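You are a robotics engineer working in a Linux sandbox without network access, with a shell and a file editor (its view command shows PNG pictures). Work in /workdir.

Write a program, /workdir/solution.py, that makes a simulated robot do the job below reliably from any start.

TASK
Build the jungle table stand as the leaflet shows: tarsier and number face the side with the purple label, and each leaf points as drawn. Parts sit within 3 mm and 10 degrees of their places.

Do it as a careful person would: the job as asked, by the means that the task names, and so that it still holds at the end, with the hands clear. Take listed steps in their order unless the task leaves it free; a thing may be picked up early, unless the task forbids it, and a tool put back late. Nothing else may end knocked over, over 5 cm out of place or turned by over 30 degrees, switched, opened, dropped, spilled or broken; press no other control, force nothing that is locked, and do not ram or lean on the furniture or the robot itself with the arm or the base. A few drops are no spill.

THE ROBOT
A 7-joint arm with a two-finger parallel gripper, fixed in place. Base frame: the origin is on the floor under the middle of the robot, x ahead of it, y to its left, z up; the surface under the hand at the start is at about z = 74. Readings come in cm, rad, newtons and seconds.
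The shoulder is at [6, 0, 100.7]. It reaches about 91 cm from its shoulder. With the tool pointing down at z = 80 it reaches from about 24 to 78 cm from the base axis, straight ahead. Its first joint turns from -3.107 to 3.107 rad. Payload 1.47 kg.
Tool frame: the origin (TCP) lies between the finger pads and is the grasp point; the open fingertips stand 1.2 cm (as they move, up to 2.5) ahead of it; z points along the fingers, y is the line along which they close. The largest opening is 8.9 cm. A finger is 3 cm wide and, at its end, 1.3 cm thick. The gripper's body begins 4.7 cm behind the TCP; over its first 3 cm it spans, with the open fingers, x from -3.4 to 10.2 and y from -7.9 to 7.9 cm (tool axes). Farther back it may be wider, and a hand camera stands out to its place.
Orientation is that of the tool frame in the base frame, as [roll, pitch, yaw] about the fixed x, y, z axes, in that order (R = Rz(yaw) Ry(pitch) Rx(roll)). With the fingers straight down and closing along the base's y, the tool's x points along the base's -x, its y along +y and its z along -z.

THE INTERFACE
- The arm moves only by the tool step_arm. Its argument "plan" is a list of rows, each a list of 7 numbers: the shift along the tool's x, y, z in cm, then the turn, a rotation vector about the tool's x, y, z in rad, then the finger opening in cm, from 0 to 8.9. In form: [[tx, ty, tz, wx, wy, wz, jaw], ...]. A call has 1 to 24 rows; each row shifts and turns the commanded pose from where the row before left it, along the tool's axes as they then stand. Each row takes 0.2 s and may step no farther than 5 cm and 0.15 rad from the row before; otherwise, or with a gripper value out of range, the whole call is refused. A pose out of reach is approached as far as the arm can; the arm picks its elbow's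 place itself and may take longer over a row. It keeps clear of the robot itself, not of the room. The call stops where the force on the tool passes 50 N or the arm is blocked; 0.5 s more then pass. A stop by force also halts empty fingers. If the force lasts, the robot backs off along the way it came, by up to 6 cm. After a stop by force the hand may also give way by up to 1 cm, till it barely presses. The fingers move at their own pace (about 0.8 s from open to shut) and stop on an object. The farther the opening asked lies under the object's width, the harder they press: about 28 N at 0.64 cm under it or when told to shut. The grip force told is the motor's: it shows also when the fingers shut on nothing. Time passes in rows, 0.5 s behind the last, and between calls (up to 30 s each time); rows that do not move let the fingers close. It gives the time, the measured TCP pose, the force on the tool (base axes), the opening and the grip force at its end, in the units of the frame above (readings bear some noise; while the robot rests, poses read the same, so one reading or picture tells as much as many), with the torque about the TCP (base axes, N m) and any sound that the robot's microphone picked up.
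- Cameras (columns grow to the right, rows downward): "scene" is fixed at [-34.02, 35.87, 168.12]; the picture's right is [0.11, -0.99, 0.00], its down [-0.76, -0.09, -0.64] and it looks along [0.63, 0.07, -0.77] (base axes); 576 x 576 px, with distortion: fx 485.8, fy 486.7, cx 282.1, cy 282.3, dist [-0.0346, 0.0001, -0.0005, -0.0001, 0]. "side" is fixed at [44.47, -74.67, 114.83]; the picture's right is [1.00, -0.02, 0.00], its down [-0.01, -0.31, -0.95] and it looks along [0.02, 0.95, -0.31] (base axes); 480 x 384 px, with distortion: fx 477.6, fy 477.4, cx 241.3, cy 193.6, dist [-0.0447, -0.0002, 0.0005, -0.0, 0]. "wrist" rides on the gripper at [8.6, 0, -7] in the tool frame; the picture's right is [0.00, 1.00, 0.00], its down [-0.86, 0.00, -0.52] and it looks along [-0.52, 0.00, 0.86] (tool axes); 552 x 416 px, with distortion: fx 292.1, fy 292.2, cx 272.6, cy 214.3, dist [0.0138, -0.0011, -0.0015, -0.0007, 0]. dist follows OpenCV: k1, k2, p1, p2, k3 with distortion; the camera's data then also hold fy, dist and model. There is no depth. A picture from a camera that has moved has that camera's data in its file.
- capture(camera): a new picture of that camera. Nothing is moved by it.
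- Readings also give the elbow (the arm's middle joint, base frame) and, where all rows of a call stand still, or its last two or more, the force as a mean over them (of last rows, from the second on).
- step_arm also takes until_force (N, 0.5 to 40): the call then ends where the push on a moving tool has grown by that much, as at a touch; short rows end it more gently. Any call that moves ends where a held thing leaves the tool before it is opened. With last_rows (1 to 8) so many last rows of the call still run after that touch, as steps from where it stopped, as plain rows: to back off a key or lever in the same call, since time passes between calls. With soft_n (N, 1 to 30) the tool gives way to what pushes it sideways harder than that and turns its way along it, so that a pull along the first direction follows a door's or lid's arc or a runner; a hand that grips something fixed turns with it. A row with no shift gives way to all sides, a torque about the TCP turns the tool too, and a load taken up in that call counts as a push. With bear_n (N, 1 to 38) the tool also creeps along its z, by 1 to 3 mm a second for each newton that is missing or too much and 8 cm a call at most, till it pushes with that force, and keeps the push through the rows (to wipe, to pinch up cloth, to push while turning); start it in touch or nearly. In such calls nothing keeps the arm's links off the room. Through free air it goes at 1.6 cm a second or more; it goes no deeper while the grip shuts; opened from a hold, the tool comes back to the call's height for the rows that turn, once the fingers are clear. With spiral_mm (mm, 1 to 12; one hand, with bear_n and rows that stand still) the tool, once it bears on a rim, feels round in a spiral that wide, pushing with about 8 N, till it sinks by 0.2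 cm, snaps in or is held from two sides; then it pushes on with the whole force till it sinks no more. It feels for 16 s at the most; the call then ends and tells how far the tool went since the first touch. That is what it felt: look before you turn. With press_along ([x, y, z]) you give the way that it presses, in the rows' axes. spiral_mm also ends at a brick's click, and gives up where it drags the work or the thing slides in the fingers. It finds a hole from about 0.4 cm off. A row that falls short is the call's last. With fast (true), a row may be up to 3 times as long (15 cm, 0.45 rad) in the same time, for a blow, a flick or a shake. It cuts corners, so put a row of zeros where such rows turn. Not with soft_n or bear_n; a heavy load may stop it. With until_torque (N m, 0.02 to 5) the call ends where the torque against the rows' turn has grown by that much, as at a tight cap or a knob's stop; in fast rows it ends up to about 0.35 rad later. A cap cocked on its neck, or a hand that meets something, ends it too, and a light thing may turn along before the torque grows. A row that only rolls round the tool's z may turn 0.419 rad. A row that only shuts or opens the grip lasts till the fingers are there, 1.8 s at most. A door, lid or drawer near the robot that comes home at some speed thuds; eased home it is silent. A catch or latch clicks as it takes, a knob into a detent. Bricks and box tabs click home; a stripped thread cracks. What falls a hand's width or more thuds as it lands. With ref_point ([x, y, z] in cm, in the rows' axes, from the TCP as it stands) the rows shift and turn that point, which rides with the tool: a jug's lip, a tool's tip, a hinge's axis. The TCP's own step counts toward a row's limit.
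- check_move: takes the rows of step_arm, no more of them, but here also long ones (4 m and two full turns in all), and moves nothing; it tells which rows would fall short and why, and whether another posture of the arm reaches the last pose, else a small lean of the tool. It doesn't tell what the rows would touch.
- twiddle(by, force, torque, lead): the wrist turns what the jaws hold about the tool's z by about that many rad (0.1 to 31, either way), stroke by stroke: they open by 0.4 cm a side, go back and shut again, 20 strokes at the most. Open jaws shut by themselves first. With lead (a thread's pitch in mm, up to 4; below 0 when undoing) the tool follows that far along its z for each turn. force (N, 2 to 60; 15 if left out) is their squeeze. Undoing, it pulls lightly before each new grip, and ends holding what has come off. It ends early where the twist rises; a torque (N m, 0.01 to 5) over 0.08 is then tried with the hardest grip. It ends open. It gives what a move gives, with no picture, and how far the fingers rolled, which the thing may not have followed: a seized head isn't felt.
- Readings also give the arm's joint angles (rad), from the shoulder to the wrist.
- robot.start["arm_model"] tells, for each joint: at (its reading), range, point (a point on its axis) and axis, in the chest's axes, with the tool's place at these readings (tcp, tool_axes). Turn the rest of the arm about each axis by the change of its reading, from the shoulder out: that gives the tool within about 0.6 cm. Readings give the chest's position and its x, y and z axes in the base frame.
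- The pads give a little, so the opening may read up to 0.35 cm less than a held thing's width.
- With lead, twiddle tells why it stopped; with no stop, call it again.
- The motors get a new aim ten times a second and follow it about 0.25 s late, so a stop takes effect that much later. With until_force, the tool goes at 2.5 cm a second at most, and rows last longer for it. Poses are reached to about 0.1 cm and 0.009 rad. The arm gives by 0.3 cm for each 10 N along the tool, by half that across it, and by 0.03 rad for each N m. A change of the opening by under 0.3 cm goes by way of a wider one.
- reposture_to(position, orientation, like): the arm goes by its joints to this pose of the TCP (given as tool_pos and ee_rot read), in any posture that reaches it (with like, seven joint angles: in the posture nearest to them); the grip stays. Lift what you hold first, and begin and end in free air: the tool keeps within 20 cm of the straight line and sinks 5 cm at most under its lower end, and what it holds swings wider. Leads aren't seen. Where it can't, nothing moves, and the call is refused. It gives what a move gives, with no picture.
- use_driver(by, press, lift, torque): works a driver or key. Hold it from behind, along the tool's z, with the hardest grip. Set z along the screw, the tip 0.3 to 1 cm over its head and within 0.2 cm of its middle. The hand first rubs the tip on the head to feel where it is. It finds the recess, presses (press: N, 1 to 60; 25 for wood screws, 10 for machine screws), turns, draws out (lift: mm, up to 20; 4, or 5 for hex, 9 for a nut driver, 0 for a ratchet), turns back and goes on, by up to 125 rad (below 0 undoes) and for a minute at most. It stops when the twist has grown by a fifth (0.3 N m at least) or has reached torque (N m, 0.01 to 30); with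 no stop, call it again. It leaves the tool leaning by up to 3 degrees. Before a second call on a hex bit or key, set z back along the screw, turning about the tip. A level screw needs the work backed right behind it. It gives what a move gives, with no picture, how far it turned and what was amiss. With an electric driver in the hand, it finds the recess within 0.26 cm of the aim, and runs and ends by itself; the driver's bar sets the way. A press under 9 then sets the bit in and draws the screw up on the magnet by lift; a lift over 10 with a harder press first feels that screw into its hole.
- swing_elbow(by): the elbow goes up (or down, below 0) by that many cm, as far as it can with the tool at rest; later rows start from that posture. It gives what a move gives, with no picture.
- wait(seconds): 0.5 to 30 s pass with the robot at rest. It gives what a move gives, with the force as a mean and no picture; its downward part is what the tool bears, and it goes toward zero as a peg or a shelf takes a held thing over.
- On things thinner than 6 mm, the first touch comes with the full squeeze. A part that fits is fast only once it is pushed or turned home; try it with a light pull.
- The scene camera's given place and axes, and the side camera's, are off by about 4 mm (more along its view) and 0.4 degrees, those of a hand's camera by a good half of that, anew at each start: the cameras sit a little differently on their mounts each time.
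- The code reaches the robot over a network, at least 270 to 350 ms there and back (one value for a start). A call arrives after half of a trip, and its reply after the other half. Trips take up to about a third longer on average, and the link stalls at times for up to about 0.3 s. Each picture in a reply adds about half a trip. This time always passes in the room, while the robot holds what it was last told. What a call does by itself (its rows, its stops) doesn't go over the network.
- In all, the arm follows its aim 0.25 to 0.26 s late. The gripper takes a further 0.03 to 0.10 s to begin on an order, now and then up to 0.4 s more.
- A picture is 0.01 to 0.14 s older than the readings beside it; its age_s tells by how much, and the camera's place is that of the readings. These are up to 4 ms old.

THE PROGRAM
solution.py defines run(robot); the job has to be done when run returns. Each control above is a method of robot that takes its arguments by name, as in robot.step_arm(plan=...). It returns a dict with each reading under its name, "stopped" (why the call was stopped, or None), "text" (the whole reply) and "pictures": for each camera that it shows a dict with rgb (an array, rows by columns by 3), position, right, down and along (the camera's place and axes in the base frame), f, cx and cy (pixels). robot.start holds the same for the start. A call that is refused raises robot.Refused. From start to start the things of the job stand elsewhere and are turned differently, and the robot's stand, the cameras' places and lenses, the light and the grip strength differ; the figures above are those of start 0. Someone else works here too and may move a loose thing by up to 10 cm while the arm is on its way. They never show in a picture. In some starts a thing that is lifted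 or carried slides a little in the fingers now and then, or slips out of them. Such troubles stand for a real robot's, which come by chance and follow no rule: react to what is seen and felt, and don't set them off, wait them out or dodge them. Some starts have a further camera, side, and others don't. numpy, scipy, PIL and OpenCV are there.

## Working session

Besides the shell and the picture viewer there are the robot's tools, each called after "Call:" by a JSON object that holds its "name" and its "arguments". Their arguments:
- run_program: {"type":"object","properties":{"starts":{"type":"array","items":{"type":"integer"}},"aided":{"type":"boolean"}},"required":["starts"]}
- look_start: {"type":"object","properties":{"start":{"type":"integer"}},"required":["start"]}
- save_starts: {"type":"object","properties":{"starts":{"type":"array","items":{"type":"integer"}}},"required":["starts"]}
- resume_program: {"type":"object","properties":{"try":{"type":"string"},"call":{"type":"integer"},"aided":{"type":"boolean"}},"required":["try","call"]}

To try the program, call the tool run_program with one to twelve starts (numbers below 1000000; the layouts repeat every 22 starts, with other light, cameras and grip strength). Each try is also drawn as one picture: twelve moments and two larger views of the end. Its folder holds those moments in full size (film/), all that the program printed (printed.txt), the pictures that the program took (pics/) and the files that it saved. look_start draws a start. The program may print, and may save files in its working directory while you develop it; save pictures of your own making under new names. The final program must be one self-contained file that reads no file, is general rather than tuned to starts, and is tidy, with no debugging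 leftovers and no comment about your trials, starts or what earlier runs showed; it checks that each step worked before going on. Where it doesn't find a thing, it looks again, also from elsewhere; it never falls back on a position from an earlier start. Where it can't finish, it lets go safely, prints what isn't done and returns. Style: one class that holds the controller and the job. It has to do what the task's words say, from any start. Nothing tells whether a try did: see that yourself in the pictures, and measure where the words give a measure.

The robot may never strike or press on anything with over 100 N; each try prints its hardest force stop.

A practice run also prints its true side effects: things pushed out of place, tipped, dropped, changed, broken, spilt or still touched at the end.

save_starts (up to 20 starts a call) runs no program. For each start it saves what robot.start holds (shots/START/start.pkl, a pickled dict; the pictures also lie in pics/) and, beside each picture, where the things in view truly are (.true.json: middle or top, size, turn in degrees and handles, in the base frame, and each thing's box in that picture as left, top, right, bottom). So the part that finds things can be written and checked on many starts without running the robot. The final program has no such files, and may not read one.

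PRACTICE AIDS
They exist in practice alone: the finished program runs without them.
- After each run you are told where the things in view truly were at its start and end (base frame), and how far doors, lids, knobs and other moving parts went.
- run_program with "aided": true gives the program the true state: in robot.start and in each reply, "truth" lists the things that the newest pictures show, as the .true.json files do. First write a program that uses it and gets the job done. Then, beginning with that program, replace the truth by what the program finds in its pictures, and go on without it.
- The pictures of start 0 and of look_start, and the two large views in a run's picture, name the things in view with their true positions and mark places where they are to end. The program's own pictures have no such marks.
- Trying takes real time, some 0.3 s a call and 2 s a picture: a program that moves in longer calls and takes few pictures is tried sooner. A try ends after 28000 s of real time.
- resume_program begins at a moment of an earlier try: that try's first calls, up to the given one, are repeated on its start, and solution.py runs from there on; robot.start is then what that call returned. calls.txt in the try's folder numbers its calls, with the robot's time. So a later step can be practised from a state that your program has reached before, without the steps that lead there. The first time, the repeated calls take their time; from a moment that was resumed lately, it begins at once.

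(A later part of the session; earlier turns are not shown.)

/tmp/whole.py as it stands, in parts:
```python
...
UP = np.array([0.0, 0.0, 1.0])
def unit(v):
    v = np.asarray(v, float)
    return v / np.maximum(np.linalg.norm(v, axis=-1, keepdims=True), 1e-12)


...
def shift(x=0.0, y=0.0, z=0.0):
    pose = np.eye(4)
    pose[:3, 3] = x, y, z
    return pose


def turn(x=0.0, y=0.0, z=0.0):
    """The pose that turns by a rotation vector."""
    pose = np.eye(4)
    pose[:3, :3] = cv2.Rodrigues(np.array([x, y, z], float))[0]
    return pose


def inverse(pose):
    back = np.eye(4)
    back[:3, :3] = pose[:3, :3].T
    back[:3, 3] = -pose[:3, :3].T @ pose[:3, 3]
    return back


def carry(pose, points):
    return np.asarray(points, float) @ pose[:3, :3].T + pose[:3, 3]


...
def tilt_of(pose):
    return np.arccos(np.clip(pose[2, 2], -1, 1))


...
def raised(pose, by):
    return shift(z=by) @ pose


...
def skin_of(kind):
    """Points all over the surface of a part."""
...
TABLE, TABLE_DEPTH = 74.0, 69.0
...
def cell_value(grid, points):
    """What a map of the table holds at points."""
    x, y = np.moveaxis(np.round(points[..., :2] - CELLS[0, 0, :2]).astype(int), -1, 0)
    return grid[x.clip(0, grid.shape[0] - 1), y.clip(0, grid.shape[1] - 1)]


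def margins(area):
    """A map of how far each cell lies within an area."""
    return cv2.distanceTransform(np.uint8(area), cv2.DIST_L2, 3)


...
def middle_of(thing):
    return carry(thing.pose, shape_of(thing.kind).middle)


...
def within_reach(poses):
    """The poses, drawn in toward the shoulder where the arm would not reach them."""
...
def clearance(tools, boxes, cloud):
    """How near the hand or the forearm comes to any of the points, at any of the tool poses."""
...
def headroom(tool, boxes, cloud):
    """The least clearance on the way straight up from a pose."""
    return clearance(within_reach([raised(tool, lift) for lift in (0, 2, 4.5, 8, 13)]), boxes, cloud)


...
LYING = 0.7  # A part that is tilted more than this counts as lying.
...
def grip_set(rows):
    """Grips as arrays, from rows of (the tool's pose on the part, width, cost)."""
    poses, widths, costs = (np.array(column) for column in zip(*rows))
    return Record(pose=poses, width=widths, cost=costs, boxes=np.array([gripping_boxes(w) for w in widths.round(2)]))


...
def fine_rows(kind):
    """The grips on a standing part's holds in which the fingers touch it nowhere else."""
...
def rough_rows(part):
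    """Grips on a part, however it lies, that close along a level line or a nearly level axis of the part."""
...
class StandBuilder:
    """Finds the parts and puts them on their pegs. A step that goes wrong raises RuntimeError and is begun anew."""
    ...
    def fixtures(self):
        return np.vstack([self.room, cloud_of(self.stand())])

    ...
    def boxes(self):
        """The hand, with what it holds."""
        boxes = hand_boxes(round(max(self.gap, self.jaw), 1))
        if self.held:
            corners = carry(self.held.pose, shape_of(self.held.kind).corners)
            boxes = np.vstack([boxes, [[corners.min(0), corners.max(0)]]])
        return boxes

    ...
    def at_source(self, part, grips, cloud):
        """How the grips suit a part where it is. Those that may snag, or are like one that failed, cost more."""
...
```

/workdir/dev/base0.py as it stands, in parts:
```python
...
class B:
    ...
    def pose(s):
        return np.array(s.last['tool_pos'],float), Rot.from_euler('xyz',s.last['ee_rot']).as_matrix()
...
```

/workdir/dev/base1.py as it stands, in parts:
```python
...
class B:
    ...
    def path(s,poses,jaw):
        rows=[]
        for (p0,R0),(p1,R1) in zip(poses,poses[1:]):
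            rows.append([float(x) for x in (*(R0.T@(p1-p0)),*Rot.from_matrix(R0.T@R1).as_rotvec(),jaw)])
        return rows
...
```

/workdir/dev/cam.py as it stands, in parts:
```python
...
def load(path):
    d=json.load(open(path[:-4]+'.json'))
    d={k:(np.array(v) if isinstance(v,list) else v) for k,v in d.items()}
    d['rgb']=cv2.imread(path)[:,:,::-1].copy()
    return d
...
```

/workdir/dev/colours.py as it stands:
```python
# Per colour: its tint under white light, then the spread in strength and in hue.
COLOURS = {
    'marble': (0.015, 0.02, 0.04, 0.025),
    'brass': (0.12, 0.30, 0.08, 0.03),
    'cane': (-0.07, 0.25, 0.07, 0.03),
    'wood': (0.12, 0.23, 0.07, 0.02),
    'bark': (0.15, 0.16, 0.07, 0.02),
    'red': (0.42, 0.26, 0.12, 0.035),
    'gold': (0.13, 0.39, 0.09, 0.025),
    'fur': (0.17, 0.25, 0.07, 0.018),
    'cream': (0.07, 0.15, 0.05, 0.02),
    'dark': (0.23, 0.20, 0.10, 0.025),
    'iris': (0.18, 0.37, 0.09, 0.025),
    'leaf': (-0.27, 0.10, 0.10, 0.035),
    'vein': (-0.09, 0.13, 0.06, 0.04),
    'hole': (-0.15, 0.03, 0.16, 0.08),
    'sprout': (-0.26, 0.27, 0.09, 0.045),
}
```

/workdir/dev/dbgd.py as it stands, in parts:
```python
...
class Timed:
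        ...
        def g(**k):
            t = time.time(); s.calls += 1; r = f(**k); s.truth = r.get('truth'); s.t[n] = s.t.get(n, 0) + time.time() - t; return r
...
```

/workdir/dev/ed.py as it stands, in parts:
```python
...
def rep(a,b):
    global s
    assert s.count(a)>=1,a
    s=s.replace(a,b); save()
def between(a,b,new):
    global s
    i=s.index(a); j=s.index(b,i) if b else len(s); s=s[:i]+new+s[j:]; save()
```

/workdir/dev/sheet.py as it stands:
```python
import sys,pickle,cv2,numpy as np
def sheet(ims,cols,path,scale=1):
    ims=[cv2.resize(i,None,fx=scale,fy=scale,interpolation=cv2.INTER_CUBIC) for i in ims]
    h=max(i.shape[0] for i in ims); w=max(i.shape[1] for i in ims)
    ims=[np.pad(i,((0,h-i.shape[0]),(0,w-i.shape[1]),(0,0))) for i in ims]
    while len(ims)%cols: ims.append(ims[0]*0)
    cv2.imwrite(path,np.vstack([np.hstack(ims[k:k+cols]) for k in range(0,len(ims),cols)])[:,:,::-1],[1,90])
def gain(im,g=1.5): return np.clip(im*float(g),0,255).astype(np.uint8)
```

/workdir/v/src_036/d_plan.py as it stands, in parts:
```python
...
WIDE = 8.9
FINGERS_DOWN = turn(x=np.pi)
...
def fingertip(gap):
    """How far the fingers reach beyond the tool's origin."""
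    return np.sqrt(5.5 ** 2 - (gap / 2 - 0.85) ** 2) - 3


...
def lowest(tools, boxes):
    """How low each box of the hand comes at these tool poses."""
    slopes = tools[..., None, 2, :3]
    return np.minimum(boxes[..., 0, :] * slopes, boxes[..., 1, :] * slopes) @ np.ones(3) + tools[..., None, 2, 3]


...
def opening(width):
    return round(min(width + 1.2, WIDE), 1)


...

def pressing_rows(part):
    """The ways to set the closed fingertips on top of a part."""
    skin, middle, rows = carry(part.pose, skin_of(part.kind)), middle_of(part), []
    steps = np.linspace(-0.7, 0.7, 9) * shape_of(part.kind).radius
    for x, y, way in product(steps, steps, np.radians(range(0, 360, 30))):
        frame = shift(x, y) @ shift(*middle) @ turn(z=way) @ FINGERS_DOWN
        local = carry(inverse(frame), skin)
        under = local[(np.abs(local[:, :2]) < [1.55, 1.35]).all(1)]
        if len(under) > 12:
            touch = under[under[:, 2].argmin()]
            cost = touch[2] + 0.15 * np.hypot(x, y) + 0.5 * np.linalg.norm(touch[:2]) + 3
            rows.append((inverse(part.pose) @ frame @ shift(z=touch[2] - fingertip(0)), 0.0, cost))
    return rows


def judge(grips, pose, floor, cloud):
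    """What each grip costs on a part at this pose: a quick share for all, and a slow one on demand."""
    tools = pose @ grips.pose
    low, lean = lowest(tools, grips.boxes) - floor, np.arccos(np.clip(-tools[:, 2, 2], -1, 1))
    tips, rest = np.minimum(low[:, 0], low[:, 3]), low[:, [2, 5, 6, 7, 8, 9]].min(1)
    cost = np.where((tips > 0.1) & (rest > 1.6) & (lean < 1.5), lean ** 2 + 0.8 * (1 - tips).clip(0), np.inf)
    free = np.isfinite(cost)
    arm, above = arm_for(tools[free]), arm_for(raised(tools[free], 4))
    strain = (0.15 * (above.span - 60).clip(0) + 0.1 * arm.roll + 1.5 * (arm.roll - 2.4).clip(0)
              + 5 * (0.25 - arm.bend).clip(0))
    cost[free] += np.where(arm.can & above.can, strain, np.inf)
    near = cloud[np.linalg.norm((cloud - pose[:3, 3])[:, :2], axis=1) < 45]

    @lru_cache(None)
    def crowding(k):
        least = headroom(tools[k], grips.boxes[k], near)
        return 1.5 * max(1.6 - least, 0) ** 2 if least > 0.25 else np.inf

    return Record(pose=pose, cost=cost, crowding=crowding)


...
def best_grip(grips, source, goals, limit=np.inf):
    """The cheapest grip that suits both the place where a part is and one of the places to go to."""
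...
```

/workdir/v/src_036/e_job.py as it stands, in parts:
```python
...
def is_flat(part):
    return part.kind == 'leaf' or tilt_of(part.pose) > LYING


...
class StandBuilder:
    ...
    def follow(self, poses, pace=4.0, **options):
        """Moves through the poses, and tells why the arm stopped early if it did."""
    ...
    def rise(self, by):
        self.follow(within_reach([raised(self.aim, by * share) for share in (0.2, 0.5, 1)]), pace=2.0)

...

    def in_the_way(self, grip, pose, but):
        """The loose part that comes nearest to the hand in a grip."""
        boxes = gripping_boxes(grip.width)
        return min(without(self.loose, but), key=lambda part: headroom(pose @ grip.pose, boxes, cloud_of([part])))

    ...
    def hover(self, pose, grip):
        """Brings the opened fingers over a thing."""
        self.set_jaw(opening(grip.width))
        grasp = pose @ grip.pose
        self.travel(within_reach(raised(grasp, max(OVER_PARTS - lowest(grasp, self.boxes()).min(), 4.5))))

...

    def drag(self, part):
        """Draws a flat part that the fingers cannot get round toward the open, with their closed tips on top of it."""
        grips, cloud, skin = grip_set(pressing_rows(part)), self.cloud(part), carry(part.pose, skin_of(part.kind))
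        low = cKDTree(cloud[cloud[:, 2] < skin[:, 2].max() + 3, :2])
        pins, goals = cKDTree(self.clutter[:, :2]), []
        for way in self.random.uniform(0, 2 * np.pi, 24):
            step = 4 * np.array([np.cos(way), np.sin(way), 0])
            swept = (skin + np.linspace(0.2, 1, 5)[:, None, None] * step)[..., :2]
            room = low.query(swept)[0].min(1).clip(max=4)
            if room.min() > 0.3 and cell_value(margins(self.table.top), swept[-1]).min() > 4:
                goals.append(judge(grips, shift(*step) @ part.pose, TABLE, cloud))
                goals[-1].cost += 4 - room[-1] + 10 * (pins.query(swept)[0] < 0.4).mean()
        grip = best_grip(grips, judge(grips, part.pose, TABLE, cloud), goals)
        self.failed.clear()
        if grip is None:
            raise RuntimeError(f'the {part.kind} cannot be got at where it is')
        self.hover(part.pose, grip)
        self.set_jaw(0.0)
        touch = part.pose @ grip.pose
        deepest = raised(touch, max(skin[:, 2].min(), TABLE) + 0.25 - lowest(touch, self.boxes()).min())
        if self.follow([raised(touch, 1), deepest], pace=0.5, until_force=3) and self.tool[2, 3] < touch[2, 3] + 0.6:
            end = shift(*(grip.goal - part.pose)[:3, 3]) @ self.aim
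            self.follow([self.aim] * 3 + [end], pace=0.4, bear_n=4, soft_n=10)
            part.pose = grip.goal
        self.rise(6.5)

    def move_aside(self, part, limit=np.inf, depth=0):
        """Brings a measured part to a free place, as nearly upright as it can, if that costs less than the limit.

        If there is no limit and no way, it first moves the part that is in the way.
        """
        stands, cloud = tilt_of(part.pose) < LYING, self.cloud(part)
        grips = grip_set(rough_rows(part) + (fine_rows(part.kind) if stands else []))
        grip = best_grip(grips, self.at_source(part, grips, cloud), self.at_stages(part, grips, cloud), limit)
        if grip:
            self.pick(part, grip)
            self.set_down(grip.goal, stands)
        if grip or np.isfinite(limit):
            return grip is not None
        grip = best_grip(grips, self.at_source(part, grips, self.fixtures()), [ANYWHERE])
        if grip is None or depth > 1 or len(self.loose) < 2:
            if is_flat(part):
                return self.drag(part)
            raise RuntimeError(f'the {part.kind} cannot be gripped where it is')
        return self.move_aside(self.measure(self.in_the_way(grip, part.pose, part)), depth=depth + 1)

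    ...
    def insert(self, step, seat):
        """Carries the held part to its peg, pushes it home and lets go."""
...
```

View /workdir/v/a.jpg

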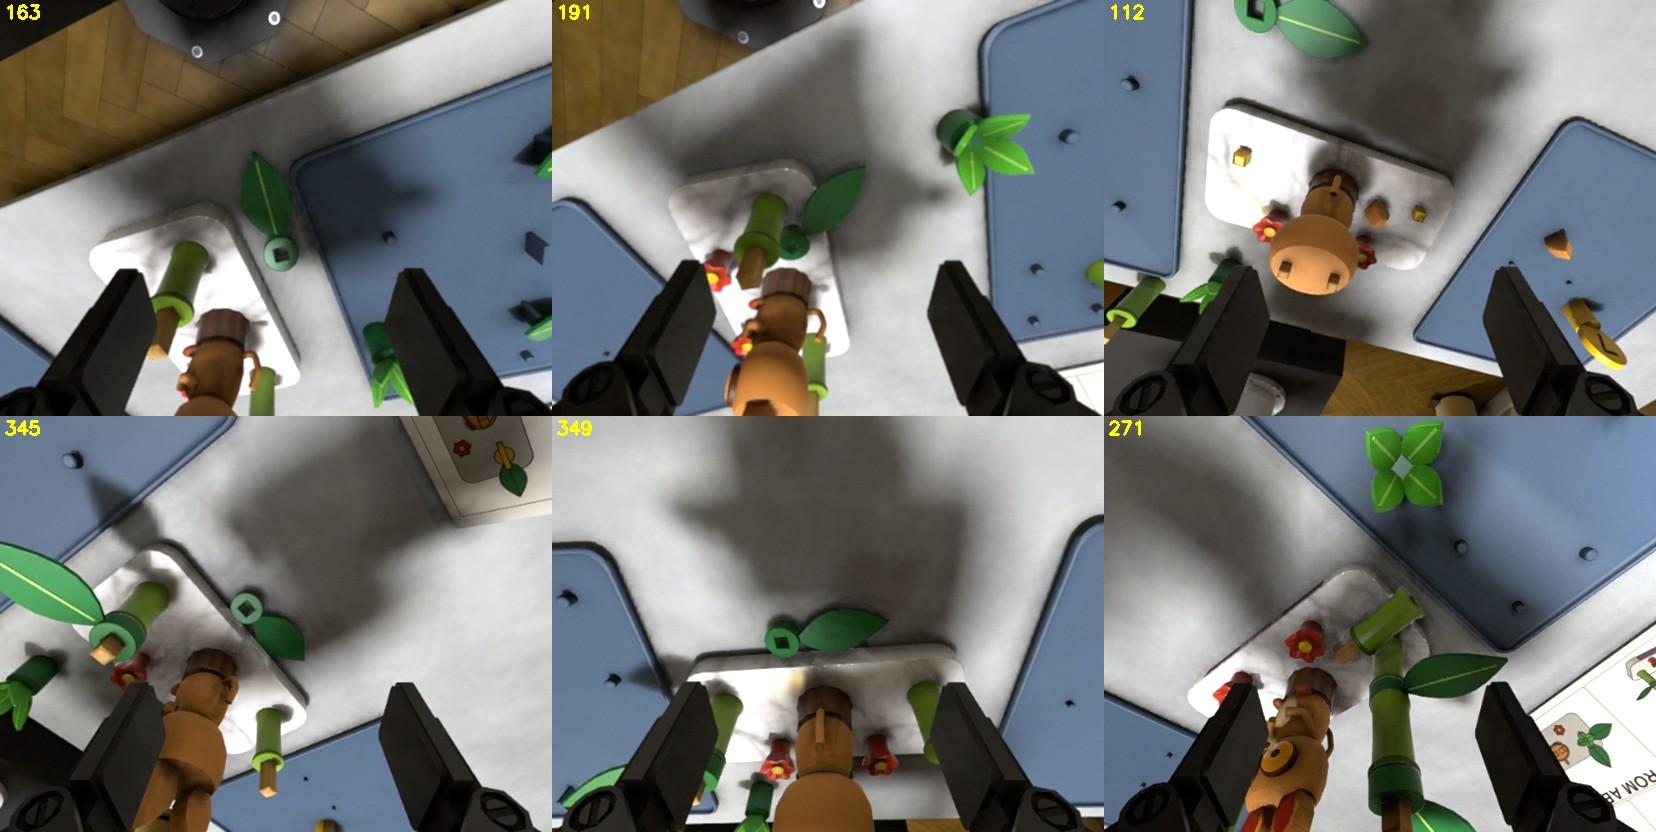

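```bash
cd /workdir/dev; cat > t45.py <<'E'
from lib import *
CASES=[('036_start245',191,'leaf'),('036_start246',112,'ear'),('036_start246',349,'leaf'),('036_start248',271,'cane'),('036_start243',163,'leaf'),('036_start243',179,'leaf')]
def states():
    if os.path.exists('/tmp/hard.pkl'): return pickle.load(open('/tmp/hard.pkl','rb'))
    out=[]
    for run,n,kind in CASES:
        d=pickle.load(open(f'/workdir/runs/{run}/log.pkl','rb')); l=[l for l in d['log'] if l['n']==n][0]
        th=l['things']; ns=1+len(l['seated'])
        out.append(dict(name=f'{run}:{n}',kind=kind,plinth=th[0][1],seated=l['seated'],loose=th[ns:],table=d['table'],room=d['room']))
    pickle.dump(out,open('/tmp/hard.pkl','wb')); return out
def builder(st):
    b=StandBuilder.__new__(StandBuilder)
    b.plinth,b.seated,b.table,b.room=st['plinth'],st['seated'],st['table'],st['room']
    b.loose=[Record(kind=k,pose=p,score=.9,staged=False) for k,p in st['loose']]
    b.failed=[]; b.clutter=np.zeros((0,3)); b.random=np.random.default_rng(0); b.held=None
    part=min((p for p in b.loose if p.kind==st['kind']),key=lambda p:np.linalg.norm((middle_of(p)-b.plinth[:3,3])[:2]))
    return b,part
if __name__=='__main__':
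  np.set_printoptions(precision=2,suppress=True,linewidth=160)
  for st in states():
    b,part=builder(st); t=time.time()
    print('##',st['name'],part.kind,carry(inverse(b.plinth),middle_of(part)),'tilt',np.degrees(tilt_of(part.pose)).round())
    grips=grip_set(rough_rows(part)+(fine_rows(part.kind) if tilt_of(part.pose)<LYING else []))
    cloud=b.fixtures(); src=b.at_source(part,grips,cloud); ok=np.flatnonzero(np.isfinite(src.cost))
    near=cloud[np.linalg.norm((cloud-part.pose[:3,3])[:,:2],axis=1)<45]
    print(len(grips.cost),'feasible',len(ok))
    ok=ok[np.random.default_rng(0).permutation(len(ok))[:1500]]
    res=[]
    for k in ok:
        tool=part.pose@grips.pose[k]; c0=clearance(tool[None],grips.boxes[k],near)
        if c0>0:
            c1=headroom(tool,grips.boxes[k],near)
            back=-tool[:3,2]*[1,1,0]; c2=clearance(within_reach([shift(*unit(back)*d*0.7)@raised(tool,d) for d in (0,2,4.5,8,13)]),grips.boxes[k],near)
            res.append((c0,c1,c2,np.degrees(np.pi-tilt_of(tool)),grips.cost[k]+src.cost[k]))
    res=np.array(res).reshape(-1,5)
    print(' free at grip',(res[:,0]>.25).sum(),'up',(res[:,1]>.25).sum(),'slant',(res[:,2]>.25).sum(),'max',res[:,:3].max(0,initial=0), 'mincost up',res[res[:,1]>.25,4].min(initial=99),'slant',res[res[:,2]>.25,4].min(initial=99),round(time.time()-t))
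E
OMP_NUM_THREADS=1 python3 t45.py
```

```text
## 036_start245:191 leaf [-7.05  5.74  2.03] tilt 167.0
1804 feasible 1064
 free at grip 0 up 0 slant 0 max [0.12 0.12 0.12] mincost up 99.0 slant 99.0 9
## 036_start246:112 ear [4.24 1.06 3.66] tilt 0.0
7104 feasible 3081
 free at grip 0 up 0 slant 0 max [0.15 0.12 0.15] mincost up 99.0 slant 99.0 9
## 036_start246:349 leaf [0.66 7.5  0.54] tilt 170.0
330 feasible 171
 free at grip 0 up 0 slant 0 max [0. 0. 0.] mincost up 99.0 slant 99.0 2
## 036_start248:271 cane [-8.72 -0.6   3.51] tilt 88.0
1016 feasible 449
 free at grip 4 up 0 slant 0 max [0.77 0.   0.25] mincost up 99.0 slant 99.0 4
## 036_start243:163 leaf [-8.66  8.44  0.6 ] tilt 21.0
834 feasible 135
 free at grip 0 up 0 slant 0 max [0. 0. 0.] mincost up 99.0 slant 99.0 1
## 036_start243:179 leaf [-2.61  9.91  0.61] tilt 22.0
748 feasible 141
 free at grip 42 up 41 slant 41 max [0.91 0.91 0.91] mincost up 2.3198212203678317 slant 2.3198212203678317 3
```

```bash
cd /workdir; cat > /tmp/e5.py <<'E'
import sys; sys.path.insert(0,'/workdir/dev')
from ed import *
load('src/d_plan.py')
between("def pressing_rows(part):","def judge(",'''def pressing_rows(part):
    """The ways to set the closed fingertips on a level spot of a part: flat, or leaning and with their lower edge."""
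    skin, rows = carry(part.pose, skin_of(part.kind)), []
    highest = [skin[near, 2].max() for near in cKDTree(skin[:, :2]).query_ball_point(skin[:, :2], 0.6)]
    tops = skin[skin[:, 2] > np.array(highest) - 0.15]
    tops = tops[np.unique(np.round(tops[:, :2] / 0.8), axis=0, return_index=True)[1]]
    for top, way, pitch in product(tops, np.radians(range(0, 360, 30)), np.radians([0, 20, -20, 40, -40, 60, -60])):
        frame = shift(*top) @ turn(z=way) @ FINGERS_DOWN @ turn(y=pitch) @ shift(1.55 * np.sign(pitch))
        x, y, z = carry(inverse(frame), skin).T
        if np.min([1.55 - np.abs(x), 1.35 - np.abs(y), -z], 0).max() < 0.12:
            cost = 0.3 * np.linalg.norm((top - middle_of(part))[:2]) + 0.5 * (skin[:, 2].max() - top[2])
            rows.append((inverse(part.pose) @ frame @ shift(z=-fingertip(0)), 0.0, cost))
    return rows


''')
rep("    return round(min(width + 1.2, WIDE), 1)\n","    return round(min(width + 1.2, WIDE), 1) if width else 0.0\n")
load('src/e_job.py')
rep("""    def in_the_way(self""",'''    def at_open(self, part, grips, cloud):
        """How they suit a part that is drawn a little way. Ways that lead into the open, past nothing, cost least."""
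        skin, edge, goals = carry(part.pose, skin_of(part.kind)), margins(self.table.top), []
        solid, pins = cKDTree(cloud), cKDTree(self.clutter[:, :2])
        low, tall = (cKDTree(cloud[(cloud[:, 2] > TABLE + 6) == high, :2]) for high in (False, True))
        for way in np.arange(self.random.uniform(0, 0.3), 2 * np.pi, 0.3):
            step = self.random.uniform(3, 5) * np.array([np.cos(way), np.sin(way), 0])
            swept = skin + np.linspace(0.2, 1, 5)[:, None, None] * step
            if cell_value(edge, swept[-1]).min() > 3:
                goals.append(judge(grips, shift(*step) @ part.pose, TABLE, cloud))
                goals[-1].cost += (7 - low.query(swept[-1, :, :2])[0].clip(max=4).mean()
                                   - 0.3 * tall.query(swept[-1, :, :2])[0].clip(max=10).mean()
                                   + 80 * (solid.query(swept + 0.6 * UP)[0] < 0.45).mean()
                                   + 10 * (pins.query(swept[..., :2])[0] < 0.4).mean())
        return goals

    def in_the_way(self''')
between("    def drag(self, part):","    def move_aside(",'''    def drag(self, part):
        """Draws a part that the fingers cannot get round toward the open, with their closed tips on top of it."""
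        grips, cloud = grip_set(pressing_rows(part)), self.cloud(part)
        source = judge(grips, part.pose, TABLE, cloud)
        source.cost += self.random.uniform(0, 1, len(source.cost))
        grip = best_grip(grips, source, self.at_open(part, grips, cloud))
        self.failed.clear()
        if grip is None:
            raise RuntimeError(f'the {part.kind} cannot be got at where it is')
        self.hover(part.pose, grip)
        touch = part.pose @ grip.pose
        spare = np.clip(lowest(touch, self.boxes()).min() - TABLE - 0.25, 0, 1.5)
        touched = self.follow([raised(touch, 1), raised(touch, -spare)], pace=0.5, until_force=3)
        if touched and self.tool[2, 3] < touch[2, 3] + 0.7:
            end = shift(*(grip.goal - part.pose)[:3, 3]) @ self.aim
            self.follow([self.aim] * 3 + [end], pace=0.25, until_force=12, bear_n=4,
                        press_along=(-self.aim[2, :3]).tolist())
            part.pose = shift(*(self.tool - touch)[:2, 3]) @ part.pose
        self.rise(6.5)

''')
rep("""            if is_flat(part):
                return self.drag(part)
            raise RuntimeError(f'the {part.kind} cannot be gripped where it is')
""","""            return self.drag(part)
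""")
E
python3 /tmp/e5.py; cd dev; cat > t46.py <<'E'
from t45 import *
np.set_printoptions(precision=2,suppress=True,linewidth=160)
def plan_drag(b,part):
    grips, cloud = grip_set(pressing_rows(part)), b.cloud(part)
    source = judge(grips, part.pose, TABLE, cloud)
    return best_grip(grips, source, b.at_open(part, grips, cloud)),grips
if __name__=='__main__':
  for st in states():
    b,part=builder(st); t=time.time(); g,grips=plan_drag(b,part); P=inverse(b.plinth)
    print('##',st['name'],part.kind,carry(P,middle_of(part)),len(grips.cost),round(time.time()-t,1))
    if g:
        tool=P@part.pose@g.pose
        print('   cost',round(g.cost,1),'tip',carry(tool,[0,0,2.43]),'axis',tool[:3,2],'move',P[:3,:3]@(g.goal-part.pose)[:3,3])
E
OMP_NUM_THREADS=1 python3 t46.py
```

```text
## 036_start245:191 leaf [-7.05  5.74  2.03] 1596 10.8
   cost 8.0 tip [-5.9   9.34  1.82] axis [ 0.11  0.33 -0.94] move [1.24 4.46 0.  ]
## 036_start246:112 ear [4.24 1.06 3.66] 168 1.3
## 036_start246:349 leaf [0.66 7.5  0.54] 3660 7.3
   cost 2.8 tip [-0.26  8.63  1.35] axis [-0.3  -0.16 -0.94] move [-0.58  3.49  0.  ]
## 036_start248:271 cane [-8.72 -0.6   3.51] 1564 14.1
   cost 16.9 tip [-10.48  -0.8    5.85] axis [-0.71  0.49 -0.5 ] move [-4.46 -1.96  0.  ]
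## 036_start243:163 leaf [-8.66  8.44  0.6 ] 3438 1.5
   cost 1.6 tip [-4.39  8.81  1.97] axis [-0. -0. -1.] move [0.64 4.78 0.  ]
## 036_start243:179 leaf [-2.61  9.91  0.61] 2660 1.7
   cost 1.7 tip [-2.72  9.91  0.68] axis [-0. -0. -1.] move [-4.26  2.35  0.  ]
```

```bash
cd /workdir; ls; ls dev runs | head -120; wc -l src/*.py; cat dev/make.py
```

```text
dev
pics
runs
shots
solution.py
src
start0
v
dev:
ba.pkl
base0.py
base1.py
cam.py
colours.py
data.py
dbg.py
dbgd.py
dbgg.py
dbgx.py
drop_tail.py
drops.py
ed.py
fitshape.py
fitted.json
lib.py
make.py
mock.py
presses.py
shapes.py
sheet.py
show.py
showfit.py
shows.py
slips.py
t1.py
t10.py
t11.py
t12.py
t13.py
t14.py
t15.py
t16.py
t17.py
t18.py
t19.py
t2.py
t20.py
t21.py
t22.py
t23.py
t24.py
t25.py
t26.py
t27.py
t28.py
t29.py
t3.py
t30.py
t31.py
t32.py
t33.py
t34.py
t35.py
t36.py
t37.py
t38.py
t39.py
t4.py
t40.py
t41.py
t42.py
t43.py
t44.py
t45.py
t46.py
t5.py
t6.py
t7.py
t8.py
t9.py
tr.sh
x_bias.py
x_drag.py
x_move.py
x_reach.py
x_short.py
x_survey.py

runs:
002_start1
004_start1
005_start1
006_start1
007_start1
008_start1
009_start1
010_start1
010_start10
010_start4
011_start1
011_start4
012_start21
013_start21
014_start21
015_start21
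016_start0
016_start1
016_start10
016_start11
016_start2
016_start3
016_start4
016_start5
016_start6
016_start7
016_start8
016_start9
017_start1
018_start1
018_start2
018_start5
018_start6
019_start1
019_start5
020_start1
020_start5
021_start5
022_start5
   266 src/a_geo.py
   233 src/b_vis.py
   350 src/c_find.py
   349 src/d_plan.py
   818 src/e_job.py
  2016 total
import sys,glob,os; sys.path.insert(0,'/workdir/dev')
import shapes
s='\n\n'.join(open(f).read() for f in sorted(glob.glob('/workdir/src/*.py')))
s=s.replace('#SHAPES\n',shapes.alltext()).replace('#COLOURS\n',open('/workdir/dev/colours.py').read())
for a in sys.argv[1:2]: s+='\n\n'+open(f'/workdir/dev/{a}.py').read()
if len(sys.argv)>2: s=s.replace('RESUME = None',f'RESUME = ({sys.argv[2]!r}, {sys.argv[3]})')
compile(s,'solution.py','exec'); open('/workdir/solution.py','w').write(s); print(s.count('\n'),'lines')
```

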